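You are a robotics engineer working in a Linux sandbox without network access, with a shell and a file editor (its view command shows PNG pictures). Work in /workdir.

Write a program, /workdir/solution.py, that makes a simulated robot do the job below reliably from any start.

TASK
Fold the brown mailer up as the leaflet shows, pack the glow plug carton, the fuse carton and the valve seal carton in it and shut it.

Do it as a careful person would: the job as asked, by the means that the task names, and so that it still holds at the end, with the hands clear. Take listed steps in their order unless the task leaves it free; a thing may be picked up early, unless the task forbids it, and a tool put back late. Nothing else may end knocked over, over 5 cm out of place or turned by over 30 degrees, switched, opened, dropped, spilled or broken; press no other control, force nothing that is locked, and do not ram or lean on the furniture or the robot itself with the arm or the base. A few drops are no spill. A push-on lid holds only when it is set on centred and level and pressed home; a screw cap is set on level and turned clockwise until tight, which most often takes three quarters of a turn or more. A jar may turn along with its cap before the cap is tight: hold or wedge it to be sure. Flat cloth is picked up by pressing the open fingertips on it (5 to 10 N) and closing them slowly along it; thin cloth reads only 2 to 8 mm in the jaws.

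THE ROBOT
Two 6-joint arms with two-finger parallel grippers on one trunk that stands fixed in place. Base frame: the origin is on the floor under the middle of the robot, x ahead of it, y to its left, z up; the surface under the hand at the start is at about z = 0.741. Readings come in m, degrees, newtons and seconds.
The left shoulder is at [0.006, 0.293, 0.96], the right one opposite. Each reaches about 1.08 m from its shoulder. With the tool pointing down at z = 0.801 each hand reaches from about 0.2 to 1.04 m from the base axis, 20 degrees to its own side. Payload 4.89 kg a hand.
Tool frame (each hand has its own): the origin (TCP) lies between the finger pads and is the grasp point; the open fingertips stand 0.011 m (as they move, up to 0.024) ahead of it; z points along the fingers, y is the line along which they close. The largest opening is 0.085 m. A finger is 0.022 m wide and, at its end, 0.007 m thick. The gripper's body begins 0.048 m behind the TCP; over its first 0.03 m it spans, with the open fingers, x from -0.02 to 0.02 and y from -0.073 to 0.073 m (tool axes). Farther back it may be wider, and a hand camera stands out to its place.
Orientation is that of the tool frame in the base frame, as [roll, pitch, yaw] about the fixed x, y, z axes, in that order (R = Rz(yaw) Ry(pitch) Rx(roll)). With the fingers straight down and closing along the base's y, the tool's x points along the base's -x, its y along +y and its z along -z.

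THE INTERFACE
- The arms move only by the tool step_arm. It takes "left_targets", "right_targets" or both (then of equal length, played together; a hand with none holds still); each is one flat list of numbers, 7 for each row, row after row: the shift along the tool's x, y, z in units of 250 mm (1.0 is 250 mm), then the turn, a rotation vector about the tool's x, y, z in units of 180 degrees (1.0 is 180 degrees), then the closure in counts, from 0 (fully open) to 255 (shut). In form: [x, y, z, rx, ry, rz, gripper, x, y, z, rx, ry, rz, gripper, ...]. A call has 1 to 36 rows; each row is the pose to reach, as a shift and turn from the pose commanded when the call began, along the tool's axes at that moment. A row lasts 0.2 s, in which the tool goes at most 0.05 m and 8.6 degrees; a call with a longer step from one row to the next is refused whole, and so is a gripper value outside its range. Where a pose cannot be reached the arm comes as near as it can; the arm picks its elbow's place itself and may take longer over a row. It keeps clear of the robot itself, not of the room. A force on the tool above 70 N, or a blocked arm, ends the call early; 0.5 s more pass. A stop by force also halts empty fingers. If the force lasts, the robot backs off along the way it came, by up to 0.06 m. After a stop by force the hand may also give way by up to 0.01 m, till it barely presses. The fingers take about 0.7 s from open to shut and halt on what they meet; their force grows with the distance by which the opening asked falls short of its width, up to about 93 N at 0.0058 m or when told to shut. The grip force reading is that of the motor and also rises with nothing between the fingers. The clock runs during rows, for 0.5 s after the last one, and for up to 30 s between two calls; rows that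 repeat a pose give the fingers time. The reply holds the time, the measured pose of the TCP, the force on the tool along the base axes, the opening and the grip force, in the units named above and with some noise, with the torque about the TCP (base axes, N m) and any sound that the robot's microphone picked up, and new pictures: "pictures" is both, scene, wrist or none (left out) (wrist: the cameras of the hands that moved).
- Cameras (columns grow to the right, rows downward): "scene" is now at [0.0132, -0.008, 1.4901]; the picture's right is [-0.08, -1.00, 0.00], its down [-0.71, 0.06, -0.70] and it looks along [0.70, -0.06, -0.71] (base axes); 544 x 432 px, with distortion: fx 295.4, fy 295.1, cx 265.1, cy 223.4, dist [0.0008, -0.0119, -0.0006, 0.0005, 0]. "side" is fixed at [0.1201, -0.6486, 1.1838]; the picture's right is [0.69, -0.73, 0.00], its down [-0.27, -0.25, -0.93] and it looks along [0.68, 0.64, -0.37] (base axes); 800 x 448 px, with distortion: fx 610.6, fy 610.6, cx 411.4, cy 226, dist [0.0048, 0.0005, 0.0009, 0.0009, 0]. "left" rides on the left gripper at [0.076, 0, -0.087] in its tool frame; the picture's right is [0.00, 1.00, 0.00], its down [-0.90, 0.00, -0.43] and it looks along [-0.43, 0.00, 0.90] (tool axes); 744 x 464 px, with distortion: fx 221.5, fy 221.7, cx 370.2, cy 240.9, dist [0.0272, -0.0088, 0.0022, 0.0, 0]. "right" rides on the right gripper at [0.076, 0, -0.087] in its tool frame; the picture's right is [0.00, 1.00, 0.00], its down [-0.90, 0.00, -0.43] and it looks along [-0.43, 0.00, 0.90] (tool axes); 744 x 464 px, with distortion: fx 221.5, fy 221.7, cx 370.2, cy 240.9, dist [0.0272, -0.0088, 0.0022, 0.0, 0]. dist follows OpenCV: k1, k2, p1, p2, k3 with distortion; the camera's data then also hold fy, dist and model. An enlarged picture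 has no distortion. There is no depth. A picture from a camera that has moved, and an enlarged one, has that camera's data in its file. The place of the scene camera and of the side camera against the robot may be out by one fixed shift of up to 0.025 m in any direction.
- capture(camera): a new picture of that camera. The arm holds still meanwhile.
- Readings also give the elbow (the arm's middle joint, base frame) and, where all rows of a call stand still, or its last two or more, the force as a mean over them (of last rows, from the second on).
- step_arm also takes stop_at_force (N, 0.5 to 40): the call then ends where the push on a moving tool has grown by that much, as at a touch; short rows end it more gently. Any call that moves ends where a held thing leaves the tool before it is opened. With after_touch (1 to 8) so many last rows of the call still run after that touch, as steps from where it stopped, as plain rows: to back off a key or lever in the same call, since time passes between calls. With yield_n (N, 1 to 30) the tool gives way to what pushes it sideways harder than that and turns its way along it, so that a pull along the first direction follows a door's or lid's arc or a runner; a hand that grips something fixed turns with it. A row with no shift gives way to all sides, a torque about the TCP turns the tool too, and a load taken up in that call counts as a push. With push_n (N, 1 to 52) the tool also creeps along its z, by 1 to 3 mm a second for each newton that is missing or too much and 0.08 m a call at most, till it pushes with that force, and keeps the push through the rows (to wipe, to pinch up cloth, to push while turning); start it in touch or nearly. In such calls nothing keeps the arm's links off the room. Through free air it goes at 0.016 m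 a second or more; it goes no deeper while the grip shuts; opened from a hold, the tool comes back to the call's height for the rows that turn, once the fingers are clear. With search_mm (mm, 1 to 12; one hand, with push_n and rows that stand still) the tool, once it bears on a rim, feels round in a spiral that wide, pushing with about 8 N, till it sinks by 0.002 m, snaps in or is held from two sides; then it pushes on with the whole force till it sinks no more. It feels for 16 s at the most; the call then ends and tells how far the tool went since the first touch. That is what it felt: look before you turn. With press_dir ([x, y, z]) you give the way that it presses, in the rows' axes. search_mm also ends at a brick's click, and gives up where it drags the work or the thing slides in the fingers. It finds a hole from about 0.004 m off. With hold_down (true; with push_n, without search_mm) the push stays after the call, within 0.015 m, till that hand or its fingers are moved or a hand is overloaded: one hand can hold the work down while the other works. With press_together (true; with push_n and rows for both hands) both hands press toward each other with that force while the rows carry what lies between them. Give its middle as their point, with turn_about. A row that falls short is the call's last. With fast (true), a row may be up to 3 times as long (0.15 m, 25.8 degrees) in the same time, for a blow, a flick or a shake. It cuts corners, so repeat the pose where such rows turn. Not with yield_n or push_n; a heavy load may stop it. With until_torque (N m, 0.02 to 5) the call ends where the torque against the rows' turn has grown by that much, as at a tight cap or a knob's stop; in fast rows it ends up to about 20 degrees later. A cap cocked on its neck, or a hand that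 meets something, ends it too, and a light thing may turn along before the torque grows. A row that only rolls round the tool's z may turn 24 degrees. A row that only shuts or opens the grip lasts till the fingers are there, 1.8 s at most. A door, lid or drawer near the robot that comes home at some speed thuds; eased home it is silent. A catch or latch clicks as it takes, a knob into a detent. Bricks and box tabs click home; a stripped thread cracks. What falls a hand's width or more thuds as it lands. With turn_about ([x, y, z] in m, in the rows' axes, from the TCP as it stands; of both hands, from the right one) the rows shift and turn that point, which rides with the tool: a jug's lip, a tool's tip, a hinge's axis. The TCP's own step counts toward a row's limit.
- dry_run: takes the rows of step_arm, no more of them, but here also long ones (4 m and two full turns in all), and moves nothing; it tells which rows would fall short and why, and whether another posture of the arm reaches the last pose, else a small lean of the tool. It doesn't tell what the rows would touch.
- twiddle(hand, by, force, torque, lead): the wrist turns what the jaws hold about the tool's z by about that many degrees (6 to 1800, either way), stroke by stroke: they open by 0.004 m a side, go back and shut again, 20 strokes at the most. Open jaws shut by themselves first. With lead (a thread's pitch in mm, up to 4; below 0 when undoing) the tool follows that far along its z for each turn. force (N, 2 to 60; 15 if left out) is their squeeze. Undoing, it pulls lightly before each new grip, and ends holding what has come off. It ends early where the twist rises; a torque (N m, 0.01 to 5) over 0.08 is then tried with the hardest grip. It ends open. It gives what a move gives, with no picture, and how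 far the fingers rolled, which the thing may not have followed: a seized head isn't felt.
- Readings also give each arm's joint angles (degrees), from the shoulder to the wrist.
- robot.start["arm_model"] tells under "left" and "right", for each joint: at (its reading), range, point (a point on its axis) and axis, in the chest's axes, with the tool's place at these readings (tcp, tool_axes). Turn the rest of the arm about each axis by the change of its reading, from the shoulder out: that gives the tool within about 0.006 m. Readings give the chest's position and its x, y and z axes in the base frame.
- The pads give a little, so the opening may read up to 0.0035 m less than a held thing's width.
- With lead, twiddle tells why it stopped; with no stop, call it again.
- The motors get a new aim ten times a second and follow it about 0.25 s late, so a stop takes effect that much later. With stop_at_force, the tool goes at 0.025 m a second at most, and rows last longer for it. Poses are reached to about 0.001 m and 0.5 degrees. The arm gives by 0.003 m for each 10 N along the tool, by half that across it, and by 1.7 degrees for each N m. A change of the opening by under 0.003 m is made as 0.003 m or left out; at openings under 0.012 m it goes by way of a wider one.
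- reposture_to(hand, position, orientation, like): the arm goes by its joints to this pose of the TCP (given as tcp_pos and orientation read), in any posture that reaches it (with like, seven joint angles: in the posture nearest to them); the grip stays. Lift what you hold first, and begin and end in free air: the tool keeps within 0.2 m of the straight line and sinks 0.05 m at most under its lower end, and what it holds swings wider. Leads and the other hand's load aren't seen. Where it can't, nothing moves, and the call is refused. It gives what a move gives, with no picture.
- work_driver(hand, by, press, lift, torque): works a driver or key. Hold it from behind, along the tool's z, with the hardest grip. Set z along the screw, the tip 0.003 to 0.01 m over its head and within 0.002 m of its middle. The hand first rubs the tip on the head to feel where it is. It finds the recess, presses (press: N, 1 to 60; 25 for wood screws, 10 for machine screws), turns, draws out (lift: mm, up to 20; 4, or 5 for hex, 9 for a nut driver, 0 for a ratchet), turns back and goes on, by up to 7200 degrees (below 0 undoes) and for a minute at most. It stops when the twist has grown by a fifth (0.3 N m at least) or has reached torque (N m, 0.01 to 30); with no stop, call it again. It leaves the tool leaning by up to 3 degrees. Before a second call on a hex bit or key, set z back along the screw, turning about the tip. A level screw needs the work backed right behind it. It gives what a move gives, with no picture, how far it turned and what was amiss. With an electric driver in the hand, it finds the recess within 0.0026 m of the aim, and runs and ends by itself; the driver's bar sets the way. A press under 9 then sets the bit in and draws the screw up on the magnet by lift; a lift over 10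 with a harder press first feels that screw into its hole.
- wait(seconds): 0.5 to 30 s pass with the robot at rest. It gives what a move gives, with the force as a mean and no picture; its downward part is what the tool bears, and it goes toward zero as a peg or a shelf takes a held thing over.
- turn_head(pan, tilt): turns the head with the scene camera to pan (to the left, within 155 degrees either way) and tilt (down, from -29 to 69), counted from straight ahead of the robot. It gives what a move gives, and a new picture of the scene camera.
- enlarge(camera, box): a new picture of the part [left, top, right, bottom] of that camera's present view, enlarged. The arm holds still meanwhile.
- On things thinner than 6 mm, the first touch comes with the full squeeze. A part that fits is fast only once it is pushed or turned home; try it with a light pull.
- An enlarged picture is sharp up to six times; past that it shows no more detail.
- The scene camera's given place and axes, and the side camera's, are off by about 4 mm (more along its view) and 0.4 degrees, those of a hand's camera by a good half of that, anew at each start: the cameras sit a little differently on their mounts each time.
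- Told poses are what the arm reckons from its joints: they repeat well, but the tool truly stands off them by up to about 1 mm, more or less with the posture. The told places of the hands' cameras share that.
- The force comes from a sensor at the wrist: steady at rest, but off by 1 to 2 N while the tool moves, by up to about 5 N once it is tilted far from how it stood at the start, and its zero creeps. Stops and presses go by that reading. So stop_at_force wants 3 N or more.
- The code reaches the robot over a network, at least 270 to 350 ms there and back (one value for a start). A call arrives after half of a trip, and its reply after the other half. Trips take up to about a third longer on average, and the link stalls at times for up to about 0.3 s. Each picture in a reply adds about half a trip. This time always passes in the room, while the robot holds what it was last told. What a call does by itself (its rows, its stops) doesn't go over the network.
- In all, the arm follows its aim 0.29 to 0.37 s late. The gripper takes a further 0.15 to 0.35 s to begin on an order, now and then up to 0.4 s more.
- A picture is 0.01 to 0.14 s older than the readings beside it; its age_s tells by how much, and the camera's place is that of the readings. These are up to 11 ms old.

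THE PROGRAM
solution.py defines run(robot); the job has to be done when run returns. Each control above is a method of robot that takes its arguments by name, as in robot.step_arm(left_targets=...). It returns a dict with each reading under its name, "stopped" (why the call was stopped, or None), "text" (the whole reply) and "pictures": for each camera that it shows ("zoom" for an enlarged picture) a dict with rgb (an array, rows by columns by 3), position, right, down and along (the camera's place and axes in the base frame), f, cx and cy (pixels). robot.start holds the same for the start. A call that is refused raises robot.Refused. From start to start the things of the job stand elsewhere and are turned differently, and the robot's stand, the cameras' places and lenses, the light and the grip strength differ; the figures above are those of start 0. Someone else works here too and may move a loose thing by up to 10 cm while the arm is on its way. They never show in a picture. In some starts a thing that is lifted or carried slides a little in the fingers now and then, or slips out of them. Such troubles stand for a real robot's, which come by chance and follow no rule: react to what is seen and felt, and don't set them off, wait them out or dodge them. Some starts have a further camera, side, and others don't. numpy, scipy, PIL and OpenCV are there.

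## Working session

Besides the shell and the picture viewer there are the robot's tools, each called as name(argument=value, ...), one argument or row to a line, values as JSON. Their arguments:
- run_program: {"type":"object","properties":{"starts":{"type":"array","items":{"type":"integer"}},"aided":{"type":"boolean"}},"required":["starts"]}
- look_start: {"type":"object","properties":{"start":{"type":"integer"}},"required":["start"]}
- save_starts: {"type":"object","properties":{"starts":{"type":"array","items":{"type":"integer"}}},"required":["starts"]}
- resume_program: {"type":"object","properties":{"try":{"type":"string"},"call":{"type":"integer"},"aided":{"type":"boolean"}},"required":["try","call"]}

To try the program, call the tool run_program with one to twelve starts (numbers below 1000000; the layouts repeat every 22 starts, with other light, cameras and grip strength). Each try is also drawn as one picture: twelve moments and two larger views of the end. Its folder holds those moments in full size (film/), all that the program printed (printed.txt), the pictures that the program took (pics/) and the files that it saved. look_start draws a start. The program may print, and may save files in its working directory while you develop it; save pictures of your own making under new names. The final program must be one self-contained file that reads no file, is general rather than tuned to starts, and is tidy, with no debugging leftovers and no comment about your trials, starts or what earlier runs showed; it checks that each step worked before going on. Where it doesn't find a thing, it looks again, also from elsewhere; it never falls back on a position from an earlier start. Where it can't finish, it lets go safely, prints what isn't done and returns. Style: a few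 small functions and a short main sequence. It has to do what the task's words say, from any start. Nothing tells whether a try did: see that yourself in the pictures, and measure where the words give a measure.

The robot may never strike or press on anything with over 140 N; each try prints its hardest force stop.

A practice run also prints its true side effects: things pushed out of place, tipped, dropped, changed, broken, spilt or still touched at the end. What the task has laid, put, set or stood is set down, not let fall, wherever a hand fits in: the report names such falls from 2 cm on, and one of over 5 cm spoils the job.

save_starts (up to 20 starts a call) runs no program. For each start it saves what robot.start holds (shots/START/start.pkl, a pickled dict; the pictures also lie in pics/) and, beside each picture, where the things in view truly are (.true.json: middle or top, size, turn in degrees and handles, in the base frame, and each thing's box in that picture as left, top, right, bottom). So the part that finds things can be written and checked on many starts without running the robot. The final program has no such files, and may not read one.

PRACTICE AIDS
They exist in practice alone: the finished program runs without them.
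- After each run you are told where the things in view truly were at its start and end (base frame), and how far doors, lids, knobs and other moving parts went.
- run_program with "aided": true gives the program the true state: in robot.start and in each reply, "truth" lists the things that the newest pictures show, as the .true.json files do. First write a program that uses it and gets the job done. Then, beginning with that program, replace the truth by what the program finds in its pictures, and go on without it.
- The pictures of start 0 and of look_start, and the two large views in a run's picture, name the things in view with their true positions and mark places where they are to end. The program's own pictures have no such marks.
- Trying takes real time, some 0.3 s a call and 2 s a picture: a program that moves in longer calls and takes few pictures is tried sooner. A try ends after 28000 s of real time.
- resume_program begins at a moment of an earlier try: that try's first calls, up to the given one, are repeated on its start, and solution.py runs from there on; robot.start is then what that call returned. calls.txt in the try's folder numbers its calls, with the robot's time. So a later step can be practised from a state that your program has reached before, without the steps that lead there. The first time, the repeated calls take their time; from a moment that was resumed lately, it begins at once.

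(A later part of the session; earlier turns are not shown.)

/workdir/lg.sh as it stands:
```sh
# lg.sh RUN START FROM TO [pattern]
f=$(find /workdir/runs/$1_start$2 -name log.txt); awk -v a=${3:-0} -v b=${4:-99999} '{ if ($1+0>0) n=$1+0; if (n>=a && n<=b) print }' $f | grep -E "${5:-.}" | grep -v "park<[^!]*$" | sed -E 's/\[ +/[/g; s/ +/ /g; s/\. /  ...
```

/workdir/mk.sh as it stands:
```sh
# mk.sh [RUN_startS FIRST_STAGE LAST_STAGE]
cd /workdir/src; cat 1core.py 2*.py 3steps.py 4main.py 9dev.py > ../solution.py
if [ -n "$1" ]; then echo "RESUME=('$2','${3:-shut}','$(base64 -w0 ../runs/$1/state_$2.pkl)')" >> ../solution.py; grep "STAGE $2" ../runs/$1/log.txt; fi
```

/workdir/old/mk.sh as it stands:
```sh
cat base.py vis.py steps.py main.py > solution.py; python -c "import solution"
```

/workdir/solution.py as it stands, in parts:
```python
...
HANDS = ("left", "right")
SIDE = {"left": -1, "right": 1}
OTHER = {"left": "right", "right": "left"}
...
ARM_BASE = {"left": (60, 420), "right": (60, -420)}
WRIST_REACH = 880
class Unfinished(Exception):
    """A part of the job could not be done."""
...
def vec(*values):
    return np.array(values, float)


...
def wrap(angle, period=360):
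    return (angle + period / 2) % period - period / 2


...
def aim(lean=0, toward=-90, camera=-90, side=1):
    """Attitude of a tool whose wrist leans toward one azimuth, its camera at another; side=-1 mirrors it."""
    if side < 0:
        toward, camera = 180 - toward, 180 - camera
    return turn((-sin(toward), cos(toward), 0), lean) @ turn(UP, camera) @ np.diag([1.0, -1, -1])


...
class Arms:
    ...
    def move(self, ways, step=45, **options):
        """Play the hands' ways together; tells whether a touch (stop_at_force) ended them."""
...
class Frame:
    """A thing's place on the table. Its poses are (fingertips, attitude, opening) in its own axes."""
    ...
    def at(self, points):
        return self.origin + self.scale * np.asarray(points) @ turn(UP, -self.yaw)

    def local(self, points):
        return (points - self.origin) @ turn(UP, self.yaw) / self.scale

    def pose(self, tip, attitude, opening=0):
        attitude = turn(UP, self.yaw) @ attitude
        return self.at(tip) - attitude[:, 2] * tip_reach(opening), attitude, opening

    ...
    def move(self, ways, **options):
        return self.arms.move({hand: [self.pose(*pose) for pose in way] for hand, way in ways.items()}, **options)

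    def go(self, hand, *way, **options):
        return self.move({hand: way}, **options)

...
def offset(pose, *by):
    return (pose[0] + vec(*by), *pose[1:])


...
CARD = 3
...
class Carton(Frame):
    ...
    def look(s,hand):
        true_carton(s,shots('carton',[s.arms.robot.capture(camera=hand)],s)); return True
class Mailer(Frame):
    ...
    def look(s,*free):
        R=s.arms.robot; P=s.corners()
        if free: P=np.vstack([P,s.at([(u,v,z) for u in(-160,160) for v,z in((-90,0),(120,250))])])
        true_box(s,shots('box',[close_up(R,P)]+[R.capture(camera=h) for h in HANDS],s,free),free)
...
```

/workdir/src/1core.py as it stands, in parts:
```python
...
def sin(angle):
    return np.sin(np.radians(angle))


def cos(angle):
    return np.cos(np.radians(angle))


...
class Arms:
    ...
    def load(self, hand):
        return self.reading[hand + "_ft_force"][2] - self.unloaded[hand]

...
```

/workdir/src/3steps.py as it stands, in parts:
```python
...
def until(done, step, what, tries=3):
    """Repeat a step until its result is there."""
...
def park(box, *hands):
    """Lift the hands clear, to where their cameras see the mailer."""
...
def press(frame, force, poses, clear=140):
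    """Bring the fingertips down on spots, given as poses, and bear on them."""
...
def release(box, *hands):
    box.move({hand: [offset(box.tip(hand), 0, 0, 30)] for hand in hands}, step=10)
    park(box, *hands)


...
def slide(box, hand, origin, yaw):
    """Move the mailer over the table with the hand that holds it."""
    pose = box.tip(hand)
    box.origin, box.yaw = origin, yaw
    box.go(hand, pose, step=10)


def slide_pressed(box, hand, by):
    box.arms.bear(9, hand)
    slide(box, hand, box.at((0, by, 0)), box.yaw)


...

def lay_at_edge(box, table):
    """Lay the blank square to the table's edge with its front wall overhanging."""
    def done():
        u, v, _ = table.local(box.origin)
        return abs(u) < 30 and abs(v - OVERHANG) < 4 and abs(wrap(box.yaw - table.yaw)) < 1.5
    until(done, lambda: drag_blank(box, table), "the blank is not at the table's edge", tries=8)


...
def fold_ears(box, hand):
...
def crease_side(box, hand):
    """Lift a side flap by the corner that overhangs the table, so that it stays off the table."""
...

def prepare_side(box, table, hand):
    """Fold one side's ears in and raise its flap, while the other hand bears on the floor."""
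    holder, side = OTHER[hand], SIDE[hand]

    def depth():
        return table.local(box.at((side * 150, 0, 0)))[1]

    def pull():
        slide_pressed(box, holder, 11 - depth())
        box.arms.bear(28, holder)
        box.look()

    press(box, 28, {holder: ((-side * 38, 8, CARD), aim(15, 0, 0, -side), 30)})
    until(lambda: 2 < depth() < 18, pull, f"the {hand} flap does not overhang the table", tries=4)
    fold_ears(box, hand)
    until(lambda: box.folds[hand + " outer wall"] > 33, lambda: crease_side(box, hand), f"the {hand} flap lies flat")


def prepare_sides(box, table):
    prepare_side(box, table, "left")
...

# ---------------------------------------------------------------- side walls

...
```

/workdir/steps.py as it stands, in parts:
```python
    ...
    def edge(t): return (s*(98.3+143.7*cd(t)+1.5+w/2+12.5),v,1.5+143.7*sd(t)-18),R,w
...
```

run_program(
  starts=[14,21,5],
  aided=true,
)

```text
start 14: the program ran to its end; ended at 432 s after 196 calls; force stops 0; side effects: post box is still touched; post box left back ear is still touched; picture: runs/040_start14/film.png
truly, at the start (base frame, m): brown mailer middle [0.868, 0.075, 0.741], turned 60.0 degrees; glow plug carton middle [0.846, 0.332, 0.748], turned -77.0 degrees; brown mailer inside top [0.864, 0.077, 0.742], turned 60.0 degrees; fuse carton middle [0.764, -0.259, 0.748], turned -75.0 degrees; valve seal carton middle [0.956, -0.307, 0.748], turned -37.0 degrees; brown mailer tuck flap middle [0.637, 0.208, 0.741], turned to -0.0 degrees (shut 90.0, open 0.0); brown mailer lid middle [0.711, 0.166, 0.741], turned to -0.0 degrees (shut 90.0, open 0.0); brown mailer right lid wing middle [0.768, 0.263, 0.741], turned to 0.0 degrees (shut 90.0, open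 0.0); brown mailer left inner wall middle [0.764, -0.105, 0.741], turned to 0.0 degrees (shut 90.0, open 0.0); brown mailer left lid wing middle [0.655, 0.068, 0.741], turned to 0.0 degrees (shut 90.0, open 0.0); brown mailer left wall top middle [0.782, -0.073, 0.741], turned to 0.0 degrees (shut 90.0, open 0.0); brown mailer back wall middle [0.789, 0.121, 0.741], turned to -0.0 degrees (shut 90.0, open 0.0); brown mailer left back ear middle [0.73, 0.016, 0.741], turned to 0.0 degrees (shut 90.0, open 0.0); brown mailer right back ear middle [0.85, 0.224, 0.741], turned to 0.0 degrees (shut 90.0, open 0.0); brown mailer left outer wall middle [0.801, -0.04, 0.741], turned to -0.0 degrees (shut 90.0, open 0.0); brown mailer left front ear middle [0.885, -0.073, 0.741], turned to -0.0 degrees (shut 90.0, open 0.0)
truly, at the end (base frame, m): brown mailer middle [0.59, -0.039, 0.685], turned -104.0 degrees; glow plug carton middle [0.811, 0.471, 0.748], turned 4.0 degrees; brown mailer inside top [0.591, -0.041, 0.689], turned -104.0 degrees; fuse carton middle [0.764, -0.259, 0.748], turned -75.0 degrees; valve seal carton middle [0.956, -0.307, 0.748], turned -37.0 degrees; brown mailer left back ear middle [0.643, 0.021, 0.807], turned to 33.8 degrees (shut 90.0, open 0.0); brown mailer left outer wall middle [0.613, 0.077, 0.745], turned to 10.3 degrees (shut 90.0, open 0.0); brown mailer back wall middle [0.632, -0.082, 0.754], turned to 11.2 degrees (shut 90.0, open 0.0); brown mailer left lid wing middle [0.665, -0.035, 0.877], turned to 56.3 degrees (shut 90.0, open 0.0); brown mailer left wall top middle [0.616, 0.109, 0.765], turned to -1.2 degrees (shut 90.0, open 0.0); brown mailer left front ear middle [0.558, 0.105, 0.685], turned to 3.1 degrees (shut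 90.0, open 0.0); brown mailer left inner wall middle [0.619, 0.141, 0.783], turned to -1.2 degrees (shut 90.0, open 0.0); brown mailer front wall middle [0.532, 0.001, 0.633], turned to 29.0 degrees (shut 90.0, open 0.0); brown mailer lid middle [0.663, -0.125, 0.826], turned to -0.2 degrees (shut 90.0, open 0.0); brown mailer right back ear middle [0.605, -0.187, 0.701], turned to 0.9 degrees (shut 90.0, open 0.0); brown mailer right outer wall middle [0.562, -0.156, 0.629], turned to 0.0 degrees (shut 90.0, open 0.0)
truly, parts that move: brown mailer tuck flap turns from 90 (shut) to 0 (open) degrees: -0 at the start, -0 to 1.9 on the way, 1.1 at the end; brown mailer lid turns from 90 (shut) to 0 (open) degrees: -0 at the start, -4.5 to 9.1 on the way, -0.2 at the end; brown mailer right lid wing turns from 90 (shut) to 0 (open) degrees: 0 at the start, 0 to 1 on the way, 1 at the end; brown mailer left inner wall turns from 90 (shut) to 0 (open) degrees: 0 at the start, -1.3 to 0.2 on the way, -1.2 at the end; brown mailer left lid wing turns from 90 (shut) to 0 (open) degrees: 0 at the start, 0 to 106.9 on the way, 56.3 at the end; brown mailer left wall top turns from 90 (shut) to 0 (open) degrees: 0 at the start, -1.3 to 0.4 on the way, -1.2 at the end; brown mailer back wall turns from 90 (shut) to 0 (open) degrees: -0 at the start, -0.8 to 142.1 on the way, 11.2 at the end; brown mailer left back ear turns from 90 (shut) to 0 (open) degrees: 0 at the start, -14.3 to 97.9 on the way, 33.8 at the end
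Not done: the left ears are not folded in
prepare_sides 196 fw=29 bw=11 l=-0 tf=0 lfe=3 lbe=34 low=10 lwt=-1 liw=-1 llw=56 rfe=1 rbe=1 row=0 rwt=-0 riw=0 rlw=1

start 21: the program ran to its end; ended at 309 s after 134 calls; force stops 0; side effects: none; picture: runs/040_start21/film.png
truly, at the start (base frame, m): brown mailer middle [0.759, -0.09, 0.746], turned -64.0 degrees; glow plug carton middle [0.7, 0.256, 0.754], turned -106.0 degrees; brown mailer inside top [0.762, -0.088, 0.748], turned -64.0 degrees; fuse carton middle [0.728, -0.357, 0.752], turned -170.0 degrees; valve seal carton middle [1.036, -0.225, 0.753], turned -25.0 degrees; brown mailer right front ear middle [0.73, -0.237, 0.746], turned to -0.0 degrees (shut 90.0, open 0.0); brown mailer left inner wall middle [0.668, 0.097, 0.746], turned to 0.0 degrees (shut 90.0, open 0.0); brown mailer left wall top middle [0.684, 0.064, 0.746], turned to 0.0 degrees (shut 90.0, open 0.0); brown mailer left front ear middle [0.626, -0.021, 0.746], turned to -0.0 degrees (shut 90.0, open 0.0); brown mailer right inner wall middle [0.849, -0.278, 0.746], turned to 0.0 degrees (shut 90.0, open 0.0); brown mailer left outer wall middle [0.701, 0.03, 0.746], turned to -0.0 degrees (shut 90.0, open 0.0); brown mailer right wall top middle [0.833, -0.244, 0.746], turned to 0.0 degrees (shut 90.0, open 0.0); brown mailer right outer wall middle [0.816, -0.21, 0.746], turned to -0.0 degrees (shut 90.0, open 0.0); brown mailer front wall middle [0.677, -0.13, 0.746], turned to 0.0 degrees (shut 90.0, open 0.0); brown mailer left back ear middle [0.787, 0.057, 0.746], turned to 0.0 degrees (shut 90.0, open 0.0)
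truly, at the end (base frame, m): brown mailer middle [0.692, -0.059, 0.747], turned -88.0 degrees; glow plug carton middle [0.712, 0.29, 0.754], turned -180.0 degrees; brown mailer inside top [0.696, -0.059, 0.748], turned -88.0 degrees; fuse carton middle [0.732, -0.39, 0.752], turned 180.0 degrees; valve seal carton middle [1.036, -0.225, 0.753], turned -25.0 degrees; brown mailer right inner wall middle [0.699, -0.267, 0.747], turned to -0.0 degrees (shut 90.0, open 0.0); brown mailer left inner wall middle [0.686, 0.149, 0.747], turned to -0.0 degrees (shut 90.0, open 0.0); brown mailer right wall top middle [0.698, -0.23, 0.747], turned to 0.0 degrees (shut 90.0, open 0.0); brown mailer left wall top middle [0.687, 0.111, 0.747], turned to -0.0 degrees (shut 90.0, open 0.0); brown mailer right outer wall middle [0.696, -0.192, 0.747], turned to 0.0 degrees (shut 90.0, open 0.0); brown mailer right front ear middle [0.606, -0.182, 0.746], turned to 0.0 degrees (shut 90.0, open 0.0); brown mailer left outer wall middle [0.688, 0.073, 0.747], turned to 0.0 degrees (shut 90.0, open 0.0); brown mailer left front ear middle [0.599, 0.058, 0.747], turned to 0.0 degrees (shut 90.0, open 0.0); brown mailer right back ear middle [0.786, -0.177, 0.747], turned to 0.0 degrees (shut 90.0, open 0.0); brown mailer left back ear middle [0.778, 0.063, 0.747], turned to 0.0 degrees (shut 90.0, open 0.0); brown mailer front wall middle [0.602, -0.062, 0.746], turned to -0.0 degrees (shut 90.0, open 0.0)
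truly, parts that move: brown mailer right front ear turns from 90 (shut) to 0 (open) degrees: -0 at the start, -0 to -0 on the way, 0 at the end; brown mailer left inner wall turns from 90 (shut) to 0 (open) degrees: 0 at the start, 0 to 0 on the way, -0 at the end; brown mailer left wall top turns from 90 (shut) to 0 (open) degrees: 0 at the start, 0 to 0 on the way, -0 at the end; brown mailer left front ear turns from 90 (shut) to 0 (open) degrees: -0 at the start, -0 to -0 on the way, 0 at the end; brown mailer right inner wall turns from 90 (shut) to 0 (open) degrees: 0 at the start, 0 to 0 on the way, -0 at the end; brown mailer left outer wall turns from 90 (shut) to 0 (open) degrees: -0 at the start, -0 to -0 on the way, 0 at the end; brown mailer right wall top turns from 90 (shut) to 0 (open) degrees: 0 at the start, 0 to 0 on the way, 0 at the end; brown mailer right outer wall turns from 90 (shut) to 0 (open) degrees: -0 at the start, -0 to -0 on the way, 0 at the end
Not done: the blank is not at the table's edge
raise_walls 134 fw=-0 bw=0 l=0 tf=0 lfe=0 lbe=0 low=0 lwt=-0 liw=-0 llw=0 rfe=0 rbe=0 row=0 rwt=0 riw=-0 rlw=0

start 5: the program ran to its end; ended at 779 s after 386 calls; force stops 0; side effects: none; picture: runs/040_start5/film.png
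truly, at the start (base frame, m): brown mailer middle [0.739, -0.081, 0.741], turned -77.0 degrees; glow plug carton middle [0.787, 0.293, 0.749], turned -56.0 degrees; brown mailer inside top [0.743, -0.08, 0.743], turned -77.0 degrees; fuse carton middle [0.971, -0.281, 0.749], turned 74.0 degrees; valve seal carton middle [0.954, -0.471, 0.749], turned -58.0 degrees; brown mailer left front ear middle [0.625, 0.016, 0.741], turned to -0.0 degrees (shut 90.0, open 0.0); brown mailer left inner wall middle [0.692, 0.122, 0.741], turned to 0.0 degrees (shut 90.0, open 0.0); brown mailer left wall top middle [0.701, 0.085, 0.741], turned to 0.0 degrees (shut 90.0, open 0.0); brown mailer left outer wall middle [0.709, 0.049, 0.741], turned to -0.0 degrees (shut 90.0, open 0.0); brown mailer right front ear middle [0.678, -0.218, 0.741], turned to -0.0 degrees (shut 90.0, open 0.0); brown mailer front wall middle [0.65, -0.101, 0.741], turned to 0.0 degrees (shut 90.0, open 0.0); brown mailer right inner wall middle [0.785, -0.284, 0.741], turned to 0.0 degrees (shut 90.0, open 0.0); brown mailer left back ear middle [0.799, 0.056, 0.741], turned to 0.0 degrees (shut 90.0, open 0.0); brown mailer right wall top middle [0.777, -0.248, 0.741], turned to 0.0 degrees (shut 90.0, open 0.0); brown mailer right outer wall middle [0.768, -0.211, 0.741], turned to -0.0 degrees (shut 90.0, open 0.0); brown mailer back wall middle [0.828, -0.061, 0.741], turned to -0.0 degrees (shut 90.0, open 0.0)
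truly, at the end (base frame, m): brown mailer middle [0.718, 0.171, 0.741], turned -89.0 degrees; glow plug carton middle [0.707, 0.162, 0.769], turned -90.0 degrees; brown mailer inside top [0.722, 0.171, 0.743], turned -89.0 degrees; fuse carton middle [0.723, 0.129, 0.752], turned 0.0 degrees; valve seal carton middle [0.718, 0.199, 0.752], turned 0.0 degrees; brown mailer left wall top middle [0.717, 0.266, 0.811], turned to 80.8 degrees (shut 90.0, open 0.0); brown mailer right wall top middle [0.72, 0.075, 0.811], turned to 77.5 degrees (shut 90.0, open 0.0); brown mailer left front ear middle [0.685, 0.265, 0.775], turned to 89.5 degrees (shut 90.0, open 0.0); brown mailer left outer wall middle [0.716, 0.269, 0.776], turned to 89.7 degrees (shut 90.0, open 0.0); brown mailer left lid wing middle [0.718, 0.258, 0.783], turned to 89.2 degrees (shut 90.0, open 0.0); brown mailer left inner wall middle [0.717, 0.262, 0.778], turned to 98.5 degrees (shut 90.0, open 0.0); brown mailer right front ear middle [0.689, 0.075, 0.775], turned to 89.5 degrees (shut 90.0, open 0.0); brown mailer right outer wall middle [0.721, 0.072, 0.776], turned to 89.7 degrees (shut 90.0, open 0.0); brown mailer right lid wing middle [0.722, 0.083, 0.783], turned to 89.2 degrees (shut 90.0, open 0.0); brown mailer right inner wall middle [0.72, 0.079, 0.778], turned to 101.8 degrees (shut 90.0, open 0.0); brown mailer left back ear middle [0.747, 0.266, 0.774], turned to 89.5 degrees (shut 90.0, open 0.0)
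truly, parts that move: brown mailer left front ear turns from 90 (shut) to 0 (open) degrees: -0 at the start, -0 to 148.8 on the way, 89.5 at the end; brown mailer left inner wall turns from 90 (shut) to 0 (open) degrees: 0 at the start, 0 to 108.7 on the way, 98.5 at the end; brown mailer left wall top turns from 90 (shut) to 0 (open) degrees: 0 at the start, 0 to 80.8 on the way, 80.8 at the end; brown mailer left outer wall turns from 90 (shut) to 0 (open) degrees: -0 at the start, -0 to 90.1 on the way, 89.7 at the end; brown mailer right front ear turns from 90 (shut) to 0 (open) degrees: -0 at the start, -0 to 151.7 on the way, 89.5 at the end; brown mailer front wall turns from 90 (shut) to 0 (open) degrees: 0 at the start, -3.7 to 129.2 on the way, 89.3 at the end; brown mailer right inner wall turns from 90 (shut) to 0 (open) degrees: 0 at the start, 0 to 109.8 on the way, 101.8 at the end; brown mailer left back ear turns from 90 (shut) to 0 (open) degrees: 0 at the start, -18.1 to 149.7 on the way, 89.5 at the end
shut 386 lwt=81 liw=98 rwt=78 riw=102
```

View /workdir/runs/040_start5/film.png

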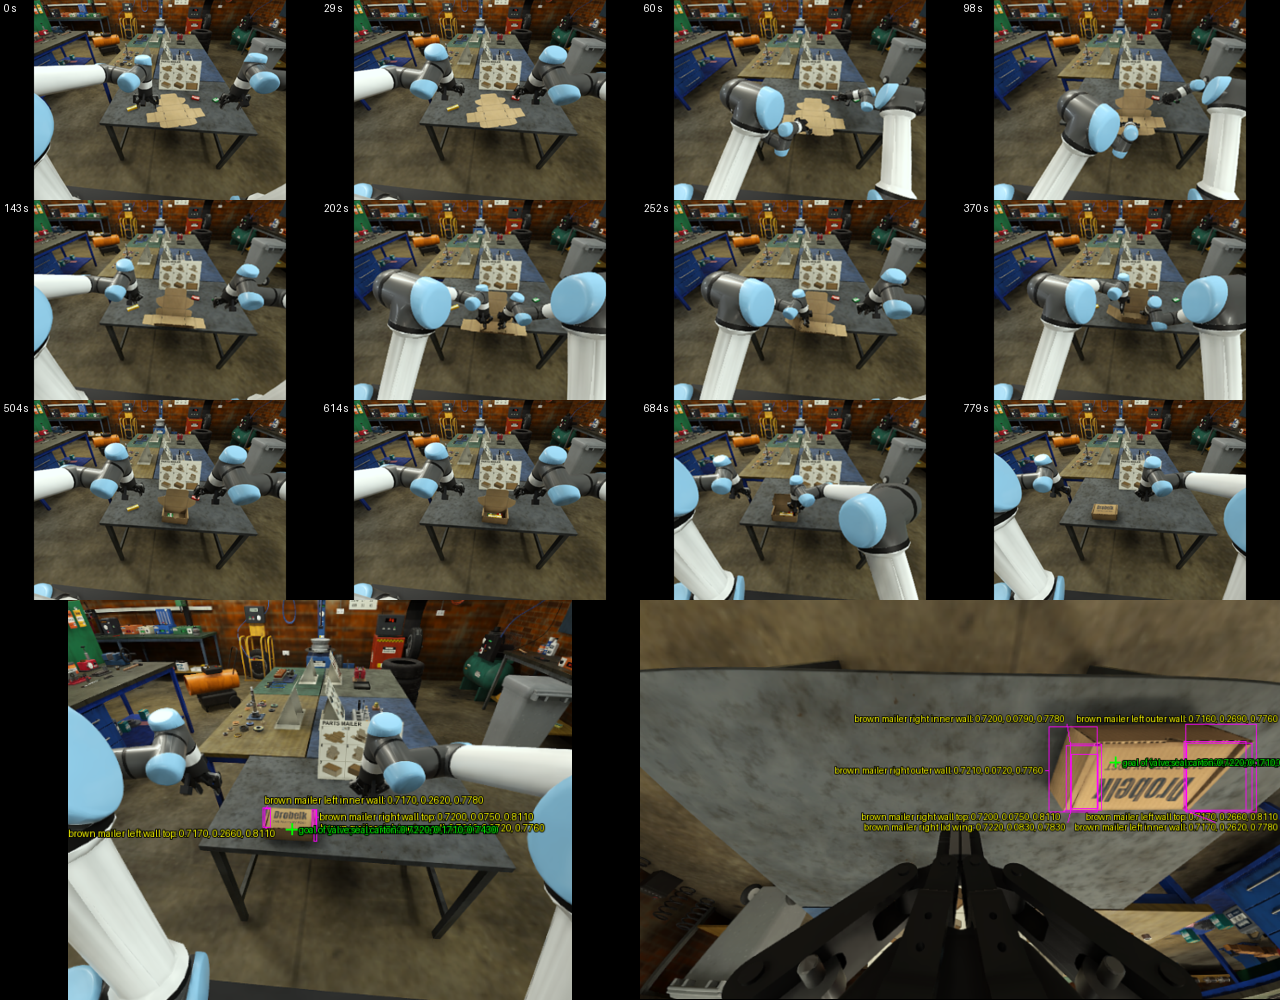

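```bash
cd /workdir && sh lg.sh 040 21 59 140 "drag_blank" 150 | grep -v "release" | head -24;  sh lg.sh 040 14 40 175 "LOOK|!!|pull|slide" 170 | grep -v "held thing"
```

```text
59 108s press<drag_blank | l [-115.4 133 20.7] F[0 0 0] | r [121.4 138 19.8] F[0 -1 2]
60 110s press<drag_blank | l [-115.3 133.1 8 ] F[0 0 2] | r [121.2 138.1 8.1] F[0 -2 5]
62 119s drag_blank<lay_at_edge | l [-101.8 129.2 7.8] F[-1 3 4] | r [93.9 33.9 8.3] F[3 3 8]
67 LOOK true_box<drag_blank moved [11 -3 2.3] 1.7 bw=0
68 134s press<drag_blank | l [-117.7 136 20.8] F[0 1 2] | r [118.4 136.2 19.2] F[1 -1 2]
69 136s press<drag_blank | l [-117.4 135.8 7.9] F[0 0 2] | r [118.5 136.4 8.2] F[2 -1 5]
72 146s drag_blank<lay_at_edge | l [-115.7 143.7 7.8] F[2 -2 6] | r [101.8 135.6 8.2] F[5 -1 6]
77 LOOK true_box<drag_blank moved [10 -3 2.3] 1.8
78 160s press<drag_blank | l [-117.5 135.7 19.2] F[0 0 1] | r [117.6 135.2 20.3] F[1 0 1]
79 162s press<drag_blank | l [-117.4 135.5 8.1] F[0 0 5] | r [117.8 136.6 8.1] F[1 0 3]
82 172s drag_blank<lay_at_edge | l [-115 143.3 8 ] F[1 -2 6] | r [103.1 135.6 8.2] F[5 0 7]
87 LOOK true_box<drag_blank moved [10 -3 2.3] 2.0
88 186s press<drag_blank | l [-117.7 134.8 19.1] F[-1 0 0] | r [117.1 135.5 19.4] F[1 -1 1]
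89 188s press<drag_blank | l [-117.8 134.7 7.7] F[0 0 6] | r [117.1 135.5 8.3] F[1 -2 5]
92 198s drag_blank<lay_at_edge | l [-114.1 142.8 8 ] F[0 -2 4] | r [102.6 135.2 8.2] F[5 -1 7]
97 LOOK true_box<drag_blank moved [10 -3 2.3] 2.0
98 213s press<drag_blank | l [-118 136.8 19.8] F[-1 0 1] | r [117.7 135.5 19.3] F[2 -1 1]
99 215s press<drag_blank | l [-118.1 136.7 7.8] F[-1 0 3] | r [117.8 136.3 8.3] F[2 0 6]
101 223s drag_blank<lay_at_edge | l [-114.7 145.4 7.8] F[1 -2 5] | r [102.9 134.8 8.4] F[4 -1 6]
106 LOOK true_box<drag_blank moved [10 -3 2.3] 1.7
107 238s press<drag_blank | l [-117.5 136.1 19.9] F[-1 0 1] | r [118.7 135.8 19.2] F[2 0 2]
108 240s press<drag_blank | l [-117.6 135.9 8 ] F[0 -1 4] | r [118.7 136.3 8.2] F[1 -1 5]
110 248s drag_blank<lay_at_edge | l [-115.3 143.3 7.9] F[1 -2 5] | r [102.8 136.2 7.9] F[4 -2 7]
115 LOOK true_box<drag_blank moved [10 -3 2.3] 1.7
40 LOOK true_box<look_for_cartons moved [0 0 2.1] 0.0
49 LOOK true_box<drag_blank moved [-2.6 -3.4 2.1] 9.0
59 LOOK true_box<drag_blank moved [-3.2 -4.3 2.1] 46.7
69 LOOK true_box<drag_blank moved [-5.1 -13.4 2.1] 33.1
78 LOOK true_box<drag_blank moved [-5.8 -10.4 2.1] 9.9
87 LOOK true_box<drag_blank moved [-2.2 -2.6 2.1] 1.8
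96 LOOK true_box<drag_blank moved [0 0.2 2.1] 0.6
114 LOOK true_box<fold_back_wall moved [0 0 2.1] 2.2 bw=71 fw=2
130 LOOK true_box<fold_front_wall moved [0.9 6.9 2.1] -3.1 fw=68 l=-1
135 306s bear<slide_pressed | r [37.8 7.3 5.1] F[2 -6 17] w30.0 g3
136 308s bear<slide_pressed | r [37.8 7.3 5.2] F[1 -5 13] w30.0 g2
137 309s bear<slide_pressed | r [37.8 7.3 5.3] F[1 -4 8] w30.0 g1
138 311s slide<slide_pressed | r [38.4 10.7 5.6] F[1 5 8] w30.0 g1
139 313s bear<pull | r [38.4 10.6 5.3] F[1 3 15] w30.0 g1
140 314s bear<pull | r [38.2 11.2 5 ] F[1 2 23] w30.5 g3
143 LOOK true_box<pull moved [0.3 50.8 2.1] -1.1 bw=68 fw=49
144 317s bear<slide_pressed | r [38.6 -39.3 5.1] F[1 3 13] w30.0 g1
145 318s bear<slide_pressed | r [38.7 -39.4 5.2] F[1 3 11] w30.0 g0
146 320s bear<slide_pressed | r [38.6 -39.6 5.3] F[1 4 9] w30.0 g0
147 322s slide<slide_pressed | r [38.8 -42.5 -0.7] F[1 0 0] w29.7 g0
148 323s bear<pull | r [38.8 -42.7 -3.8] F[0 -1 1] w29.7 g0
149 325s bear<pull | r [39 -42.1 -6.5] F[1 -2 4] w29.7 g0
150 326s bear<pull | r [38.9 -43.2 -10 ] F[1 -2 6] w29.7 g0
151 328s bear<pull | r [39.1 -43.2 -14.4] F[1 -3 4] w29.7 g0
154 LOOK true_box<pull moved [-0.2 -1.6 14.1] 0.7 bw=48 fw=52 l=-1
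168 LOOK true_box<fold_ears moved [81.2 -13.7 -2.9] 5.7 bw=58 fw=41 lbe=5 llw=44 l=1
```

```bash
cd /workdir && sh lg.sh 040 14 40 96 "drag_blank" 150 | grep -v "release"; sh lg.sh 040 5 0 400 "LOOK|!!|assumed|carton " 150 | grep -v "held thing"
```

```text
41 72s press<drag_blank | l [98.8 230.7 19.4] F[-1 0 -1] | r [-154.2 -73.4 19.9] F[0 1 0]
42 74s press<drag_blank | l [98.9 230.5 8.4] F[-1 0 4] | r [-154.3 -72.9 7.9] F[0 1 4]
44 79s drag_blank<lay_at_edge | l [201.6 107.8 8.2] F[1 5 5] | r [-179.7 138.5 10.8] F[-2 -7 9]
49 LOOK true_box<drag_blank moved [-2.6 -3.4 2.1] 9.0
50 93s press<drag_blank | l [-98 231.7 19.7] F[0 0 -1] | r [168.6 -66.6 19.7] F[0 0 0]
51 95s press<drag_blank | l [-97.3 231.3 8.3] F[-1 -1 4] | r [168.4 -66.7 7.9] F[-1 0 2]
54 104s drag_blank<lay_at_edge | l [138 90.1 8.3] F[-2 3 4] | r [-174 -127.1 8.3] F[5 -2 9]
59 LOOK true_box<drag_blank moved [-3.2 -4.3 2.1] 46.7
60 119s press<drag_blank | l [-96.6 234 19.6] F[0 0 -1] | r [123.6 136 21.9] F[-1 -1 0]
61 121s press<drag_blank | l [-96.7 234.1 8.3] F[0 -2 6] | r [123.4 135.9 8.5] F[0 -1 0]
64 130s drag_blank<lay_at_edge | l [134.8 210.3 10.9] F[-6 4 10] | r [172.9 -8.6 10 ] F[2 6 9]
69 LOOK true_box<drag_blank moved [-5.1 -13.4 2.1] 33.1
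70 145s press<drag_blank | l [-117.1 132.9 19.4] F[0 -1 -1] | r [121.9 138.6 18.7] F[0 0 0]
71 147s press<drag_blank | l [-117 132.8 8.3] F[1 -1 5] | r [121.5 138.1 7.9] F[-1 -1 4]
73 155s drag_blank<lay_at_edge | l [-6.8 183.9 10.9] F[-8 -2 10] | r [177 62.1 7.9] F[-1 3 6]
78 LOOK true_box<drag_blank moved [-5.8 -10.4 2.1] 9.9
79 170s press<drag_blank | l [-116 134.3 20.1] F[1 -1 -1] | r [119.4 136.2 18.6] F[0 -1 0]
80 171s press<drag_blank | l [-116.2 134.3 8.2] F[1 -1 2] | r [119.3 136.1 7.9] F[0 -2 5]
82 180s drag_blank<lay_at_edge | l [-76.7 161.5 11.1] F[-5 -6 9] | r [139.3 123.2 7.9] F[-3 2 5]
87 LOOK true_box<drag_blank moved [-2.2 -2.6 2.1] 1.8
88 194s press<drag_blank | l [-117 136.5 20.5] F[0 0 -1] | r [117.9 136 19.4] F[0 0 0]
89 196s press<drag_blank | l [-116.7 136.8 8.5] F[1 0 0] | r [117.7 136 7.9] F[0 -1 3]
91 205s drag_blank<lay_at_edge | l [-102 143.4 8.7] F[-4 -4 6] | r [115.6 134.6 7.9] F[-3 0 5]
96 LOOK true_box<drag_blank moved [0 0.2 2.1] 0.6
4 LOOK true_box<survey moved [739 -81 741] -77.1
13 LOOK true_box<survey moved [0 0 2.3] -0.1
20 LOOK true_box<look_for_cartons moved [0 0 2.3] 0.0
 carton valve seal [428 122.9 0.3] -71 [47 58 17] tilt 0
 carton fuse [246.6 181.7 0.3] 61 [45 70 17] tilt 0
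 carton glow plug [-354 130 0.3] -69 [30 104 18] tilt 0
29 LOOK true_box<drag_blank moved [7.2 -0.3 2.3] -0.5
48 LOOK true_box<fold_back_wall moved [4 0.1 1.3] 4.3 bw=74 fw=2 lbe=-6
64 LOOK true_box<fold_front_wall moved [-0.7 6 1.3] -4.3 fw=66 rbe=-6
77 LOOK true_box<pull moved [-0.9 8 1.3] -1.2 bw=70 l=1
86 LOOK true_box<pull moved [-0.6 2 1.3] -0.0
100 LOOK true_box<fold_ears moved [0 0 1.3] -0.2 bw=64 fw=61 lbe=78 lfe=77
 assumed left outer wall
109 LOOK true_box<crease_side moved [-0.1 2 1.3] -1.1 low=41
115 LOOK true_box<prepare_sides moved [0.1 -2 1.3] -0.1
127 LOOK true_box<pull moved [1.3 0.7 1.3] -0.0
141 LOOK true_box<fold_ears moved [-0.1 2 1.3] 0.9 rbe=78 rfe=78
 assumed right outer wall
150 LOOK true_box<crease_side moved [0.9 2 1.3] 1.2 row=41
159 LOOK true_box<prepare_sides moved [1.6 -9.9 1.3] -2.0
165 LOOK true_box<close_sides moved [2 0.1 1.3] 0.2 bw=86 fw=82 lbe=82 lfe=81 l=-1 rbe=81
176 380s latch_side<close_side | r [95.7 14.8 15 ] F[3 -5 26] w9.1 g16 !! heard: click, click
 assumed right inner wall
182 LOOK true_box<close_side moved [2 0.1 2.3] 0.0 fw=86 lbe=80 lfe=78 low=33 l=-3 rbe=90 rfe=90 riw=99 row=90 rwt=80
187 LOOK true_box<close_sides moved [0 0 1.3] -0.3
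193 LOOK true_box<close_sides moved [1 0.1 1.3] 0.3
201 431s latch_side<close_side | l [-94.4 15.7 17.8] F[-2 -4 17] w9.5 g15 !! heard: click, click
209 LOOK true_box<close_side moved [0 0 1.3] 0.0 bw=89 fw=89 lbe=90 lfe=90 liw=99 low=90 lwt=80
216 LOOK true_box<close_sides moved [0 0 1.3] 0.0
220 LOOK true_box<look_for_cartons moved [0 0 1.3] 0.0
235 LOOK true_box<put_in moved [0 0 1.3] 0.0
246 LOOK true_box<look_for_cartons moved [0 0 1.3] 0.0
 carton valve seal [-36.2 1.8 3.3] 0 [47 58 17] tilt 0
256 LOOK true_box<look_for_cartons moved [0 0 1.3] 0.0
 carton fuse [205.1 232.1 0.3] 78 [45 70 17] tilt 0
270 LOOK true_box<put_in moved [0 0 1.3] 0.0
281 LOOK true_box<look_for_cartons moved [0 0 1.3] 0.1
 carton fuse [40.8 4.5 3.3] 0 [45 70 17] tilt 0
296 LOOK true_box<put_in moved [0 0 1.3] 0.0
307 LOOK true_box<look_for_cartons moved [0 0 1.3] 0.0
 carton glow plug [0.8 -13 20.3] -90 [30 104 18] tilt 0
314 LOOK true_box<fold_lid_flaps moved [1.8 -0 1.3] 0.0
325 LOOK true_box<fold_tuck_flap moved [0 1 1.3] -0.5 tf=56
 assumed left lid wing
334 LOOK true_box<fold_wing moved [0 -1 1.3] 0.5 llw=84 l=-4
341 LOOK true_box<fold_lid_flaps moved [0 0 1.3] 0.0
347 LOOK true_box<fold_lid_flaps moved [0 15 1.3] -0.6 l=4
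 assumed right lid wing
356 LOOK true_box<fold_wing moved [-1 2 1.3] 1.0 rlw=84
363 LOOK true_box<fold_lid_flaps moved [0 0 1.3] 0.4 l=-1 rlw=77
371 LOOK true_box<shut moved [-1 0 1.3] 0.3 rlw=88
381 LOOK true_box<shut_lid moved [0 0 1.3] 0.0 llw=89 l=91 rlw=89 tf=88
386 LOOK true_box<shut moved [-2 -1 1.3] 0.3
```

```bash
cd /workdir && python - <<'E'
import json,glob,numpy as np
acc={}
for f in glob.glob('shots/*/pics/*.true.json'):
    T=json.load(open(f)); T=T if isinstance(T,list) else T.get('things',T)
    T={t['name']:t for t in T}
    if 'brown mailer' not in T: continue
    m=T['brown mailer']; a=np.radians(m['yaw']); R=np.array([[np.cos(a),-np.sin(a)],[np.sin(a),np.cos(a)]])
    for n,t in T.items():
        if 'pivot' in t:
            for k in('centre','pivot','handles'):
                if k in t: acc.setdefault((n[13:].replace('left ','').replace('right ',''),k),[]).append(np.abs((np.ravel(t[k])[:2]-m['centre'][:2])@R*1000))
for k in sorted(acc): print(k,np.mean(acc[k],0).round(1),len(acc[k]))
print([t for t in T.values() if 'wing' in t['name']][:1])
E
```

```text
('back ear', 'centre') [120.1  89.7] 148
('back ear', 'handles') [139.4  85.9] 148
('back ear', 'pivot') [94.7 91.8] 148
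('back wall', 'centre') [ 0.4 91.1] 48
('back wall', 'pivot') [ 0.3 56.4] 48
('front ear', 'centre') [120.1  89.6] 212
('front ear', 'handles') [139.3  85.7] 212
('front ear', 'pivot') [94.9 91.8] 212
('front wall', 'centre') [ 0.4 90.8] 108
('front wall', 'pivot') [ 0.4 56.5] 108
('inner wall', 'centre') [208.    0.9] 200
('inner wall', 'handles') [234.4   0.9] 200
('inner wall', 'pivot') [174.    0.7] 200
('lid', 'centre') [  0.3 180.5] 16
('lid', 'pivot') [  0.4 125.2] 16
('lid wing', 'centre') [112.5 180.4] 52
('lid wing', 'handles') [138.9 191.2] 52
('lid wing', 'pivot') [ 86.9 178.9] 52
('outer wall', 'centre') [133.    0.5] 204
('outer wall', 'pivot') [98.3  0.5] 204
('tuck flap', 'centre') [2.000e-01 2.662e+02] 8
('tuck flap', 'handles') [  0.  289.2] 8
('tuck flap', 'pivot') [1.000e-01 2.352e+02] 8
('wall top', 'centre') [170.8   0.7] 208
('wall top', 'pivot') [167.3   0.7] 208
[{'name': 'brown mailer left lid wing', 'centre': [0.822, 0.261, 0.751], 'handles': [[0.815, 0.288, 0.751]], 'moves': 'turns', 'axis': [0.81, 0.59, 0.0], 'pivot': [0.836, 0.239, 0.751], 'now': 0.0, 'shut_open': [90.0, 0.0], 'box': [302, 282, 354, 319]}]
```

```bash
cd /workdir && python - <<'E'
s=open('src/3steps.py').read()
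a=s.index('def slide_pressed'); b=s.index('def lay_at_edge')
s=s[:a]+'''def shove(box, table, hand, depth):
    """Push the front or back wall at its foot, from inside, till the floor's middle is so far from the table's edge."""
    u, v, _ = table.local(box.origin)
    way = np.sign(depth - v)
    foot = ((0, 44 * way, CARD + 5), aim(7 + 7 * way), 60)
    box.go(hand, offset(foot, 0, -44 * way, 140), offset(foot, 0, -30 * way, 20))
    box.go(hand, offset(foot, 0, -15 * way, 0), foot, step=8)
    slide(box, hand, table.at((u, depth, 0)), table.yaw)
    box.go(hand, offset(foot, 0, -30 * way, 20), offset(foot, 0, -44 * way, 140))
    park(box, hand)
    box.look()


# ---------------------------------------------------------------- bringing the blank to the table's edge

OVERHANG = 63
NOTCHES = vec((161.5, -70.5, 0), (161.5, 70.5, 0), (100.5, 238.5, 0))
NOTCH_PAIRS = [vec(NOTCHES[a] * (-side, 1, 1), NOTCHES[b] * (side, 1, 1))
               for a, b in ((1, 1), (0, 1), (1, 0), (0, 0), (0, 2), (2, 0)) for side in (1, -1)]


def route(box, table):
    """Places of the blank on its way: drawn within easy reach, then nearing the edge as it comes square to it."""
    start, swing = table.local(box.origin), wrap(table.yaw - box.yaw)
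    near = vec(start[0], min(start[1], 160), 0)
    way = [(spot, box.yaw) for spot in np.linspace(start, near, int(start[1] - near[1]) // 10, endpoint=False)]
    for left in np.linspace(1, 0, 31):
        u = left * near[0] + (1 - left) * np.clip(near[0], -20, 20)
        depth = OVERHANG + (near[1] - OVERHANG) * min(1, left * max(1, abs(swing) / 70))
        way.append(((u, depth, 0), table.yaw - left * swing))
    return [Frame(box.arms, table.at(spot), yaw, box.scale) for spot, yaw in way]


def peg(hand, place, notch, camera):
    """Pose of fingertips that stand just off the table in a notch, as upright as the arm's reach allows."""
    inward = (ARM_BASE[hand] - place.at(notch)[:2]) @ (1, 1j)
    attitude = aim(np.clip((abs(inward) - WRIST_REACH) / 4, 0, 30), np.angle(inward, deg=True) - place.yaw, camera)
    return place.pose(notch + (0, 0, 0.7 + 11 * np.abs(attitude[2, :2]).sum()), attitude, 9)


def stroke(places, notches):
    """How many of the places two fingertips in these notches can take the blank to, and whether both push at the end."""
    tracks = vec(*[place.at(notches) for place in places])
    reach = np.linalg.norm(tracks[..., :2] - [ARM_BASE[hand] for hand in HANDS], axis=2)
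    limit, caged = np.clip(reach[0], WRIST_REACH + 12, WRIST_REACH + 120), notches[:, 1].prod() < 0
    best = 0, False
    for k, place in enumerate(places):
        pushing = ((place.local(tracks[max(k - 1, 0)]) - notches)[:, 1] * notches[:, 1] > -1).all()
        if (reach[k] > limit).any() or tracks[k, 0, 1] - tracks[k, 1, 1] < 200 or not (caged or pushing):
            break
        best = k + 1, pushing
    return best


def drag_blank(box, table):
    """Take the blank along its route between two fingertips set in notches of its outline."""
    places = route(box, table)
    notches = max(NOTCH_PAIRS, key=lambda pair: stroke(places, pair))
    places = places[:stroke(places, notches)[0]]
    if len(places) < 2:
        raise Unfinished("the blank lies where the hands cannot move it")
    midway = places[len(places) // 2].yaw

    def visit(stops, step):
        box.arms.move({hand: [peg(hand, place, notch + np.sign(notch) * clear + (0, 0, height),
                                  90 * round((25 * SIDE[hand] - 90 - midway) / 90)) for place, clear, height in stops]
                       for hand, notch in zip(HANDS, notches)}, step=step)

    visit([(box, 5, 140), (box, 5, 20)], 45)
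    visit([(box, 5, 0), (box, 0, 0)], 5)
    visit([(place, 0, 0) for place in places] + [(places[-1], 3, 0), (places[-1], 3, 30)], 20)
    box.origin, box.yaw = places[-1].origin, places[-1].yaw
    park(box, *HANDS)
    box.look()


'''+s[b:]
a=s.index('def prepare_side('); b=s.index('# ---------------------------------------------------------------- side walls')
s=s[:a]+'''def prepare_side(box, table, hand):
    """Fold one side's ears in and raise its flap, while the other hand bears on the floor."""
    holder, side = OTHER[hand], SIDE[hand]
    until(lambda: 2 < table.local(box.at((side * 150, 0, 0)))[1] < 18, lambda: shove(box, table, holder, 10),
          f"the {hand} flap does not overhang the table")
    press(box, 28, {holder: ((-side * 38, 8, CARD), aim(15, 0, 0, -side), 30)})
    fold_ears(box, hand)
    until(lambda: box.folds[hand + " outer wall"] > 33, lambda: crease_side(box, hand), f"the {hand} flap lies flat")
    release(box, holder)
    box.look()


def prepare_sides(box, table):
    for hand in HANDS:
        prepare_side(box, table, hand)
    until(lambda: table.local(box.origin)[1] > 70, lambda: shove(box, table, "left", 95), "the mailer overhangs")


'''+s[b:]
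open('src/3steps.py','w').write(s)
E
sh mk.sh; cat > tmp/simdrag.py <<'E'
import sys,pickle; sys.path.insert(0,'/workdir')
from solution import *
L=pickle.load(open('/workdir/tmp/lay.pkl','rb'))
def sim(o,yaw,x0,k):
    box=Frame(None,o,yaw); y=np.clip(o[1],-50,50); table=Frame(None,(x0+k*y,y,o[2]),-90-np.degrees(np.arctan(k))); out=[]
    for i in range(8):
        u,v,_=table.local(box.origin)
        if abs(u)<30 and abs(v-63)<4 and abs(wrap(box.yaw-table.yaw))<1.5: return out
        places=route(box,table); n=max(NOTCH_PAIRS,key=lambda p:stroke(places,p)); c,p=stroke(places,n)
        if c<2: return out+['STUCK',(round(u),round(v),round(box.yaw))]
        lean=max(np.degrees(np.arccos(-peg(h,box,x,0)[1][2,2])) for h,x in zip(HANDS,n))
        out.append(''.join('ABD'[[-70.5,70.5,238.5].index(x[1])] for x in n)+f'{c}/{len(places)}{"p" if p else ""}'+(f'L{lean:.0f}' if lean>1 else '')); box=places[c-1]
    return out+['MANY']
for s,l in L.items(): print(s,l['o'][:2],l['yaw'],round(l['x0']),*sim(l['o'],l['yaw'],l['x0'],l['k']))
rng=np.random.default_rng(0); bad=0
for i in range(150):
    x0=rng.uniform(565,665); a=(vec(x0+rng.uniform(90,250),rng.uniform(-150,150),740),rng.uniform(-180,180),x0,rng.uniform(-.12,.12)); r=sim(*a)
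    if 'STUCK' in r or 'MANY' in r: bad+=1; print(a[0],round(a[1]),round(x0),r)
print(bad)
E
python tmp/simdrag.py
```

```text
0 [ 791. -131.] -135.0 579 AB36/36L1
1 [742.  64.] -54.0 615 BA31/31
2 [785. -14.] -53.0 613 BA32/32
3 [756. -29.] -133.0 592 AB31/31
4 [765.  31.] -93.0 568 BB34/34p
5 [739. -81.] -77.0 600 BB31/31p
6 [735.  75.] -86.0 588 BB31/31p
7 [756.  78.] -116.0 603 BB31/31p
8 [771.  41.] -57.0 645 BA31/31
9 [763.  30.] -69.0 596 BB31/31pL2
10 [727.  68.] -63.0 611 AB31/31pL2
11 [723.  68.] -90.0 573 BB31/31p
12 [ 759. -114.] -104.0 569 BB34/34pL4
13 [729.  82.] -78.0 604 BB31/31p
14 [868.  75.] 60.0 628 DA24/39p BA31/31L17
15 [ 763. -167.] -86.0 608 BB31/31p
16 [ 810. -209.] 135.0 657 AD15/32p STUCK (88, 160, -169)
17 [ 740. -241.] -109.0 591 BB31/31pL20
18 [732. -18.] -78.0 579 BB31/31p
19 [ 776. -209.] -97.0 636 BB31/31pL14
20 [740. -30.] -93.0 662 BB31/31p
21 [759. -90.] -64.0 632 AB31/31p
[843.3  68.8 740. ] 16 656 ['DA7/32p', 'STUCK', (-35, 160, -3)]
[865.5 144.2 740. ] 27 661 ['DA10/33p', 'STUCK', (-94, 160, -2)]
[815.5  99.  740. ] 9 651 ['DA5/31p', 'STUCK', (-60, 153, -5)]
[ 884.5 -112.9  740. ] 125 664 ['AD17/36p', 'AD2/31p', 'STUCK', (54, 160, -177)]
4
```

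```bash
cd /workdir && python - <<'E'
s=open('src/3steps.py').read()
a=s.index('def route'); b=s.index('def peg')
s=s[:a]+'''def route(box, table):
    """Places of the blank on its way: drawn within easy reach, then nearing the edge as it comes square to it."""
    start, swing = table.local(box.origin), wrap(table.yaw - box.yaw)
    near = vec(np.clip(start[0], -20, 20), min(start[1], 135, OVERHANG + 3 * abs(swing)), 0)
    steps = int(np.linalg.norm(near - start) / 10) + 1
    way = [(spot, box.yaw) for spot in np.linspace(start, near, steps, endpoint=False)]
    for left in np.linspace(1, 0, int(abs(swing) / 4) + 2):
        depth = OVERHANG + (near[1] - OVERHANG) * min(1, left * max(1, abs(swing) / 60))
        way.append(((near[0], depth, 0), table.yaw - left * swing))
    return [Frame(box.arms, table.at(spot), yaw, box.scale) for spot, yaw in way]


'''+s[b:]
s=s.replace("np.clip(reach[0], WRIST_REACH + 12, WRIST_REACH + 120)","np.clip(reach[0], WRIST_REACH + 20, WRIST_REACH + 120)")
open('src/3steps.py','w').write(s)
E
sh mk.sh; python tmp/simdrag.py
```

```text
0 [ 791. -131.] -135.0 579 AB22/22L1
1 [742.  64.] -54.0 615 BA11/11
2 [785. -14.] -53.0 613 BA15/15
3 [756. -29.] -133.0 592 AB15/15
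4 [765.  31.] -93.0 568 BB15/15p
5 [739. -81.] -77.0 600 BB9/9p
6 [735.  75.] -86.0 588 BB10/10p
7 [756.  78.] -116.0 603 BA12/12p
8 [771.  41.] -57.0 645 BA11/11
9 [763.  30.] -69.0 596 BB12/12pL2
10 [727.  68.] -63.0 611 AB8/8pL2
11 [723.  68.] -90.0 573 BB11/11p
12 [ 759. -114.] -104.0 569 BB15/15pL4
13 [729.  82.] -78.0 604 BB8/8p
14 [868.  75.] 60.0 628 DA33/50p BA19/19L7
15 [ 763. -167.] -86.0 608 BB15/15p
16 [ 810. -209.] 135.0 657 AD29/47p AD2/20pL1 AB20/20L18
17 [ 740. -241.] -109.0 591 BB23/23pL20
18 [732. -18.] -78.0 579 BB10/10p
19 [ 776. -209.] -97.0 636 BB18/18pL14
20 [740. -30.] -93.0 662 BB3/3p
21 [759. -90.] -64.0 632 AB11/11p
0
```

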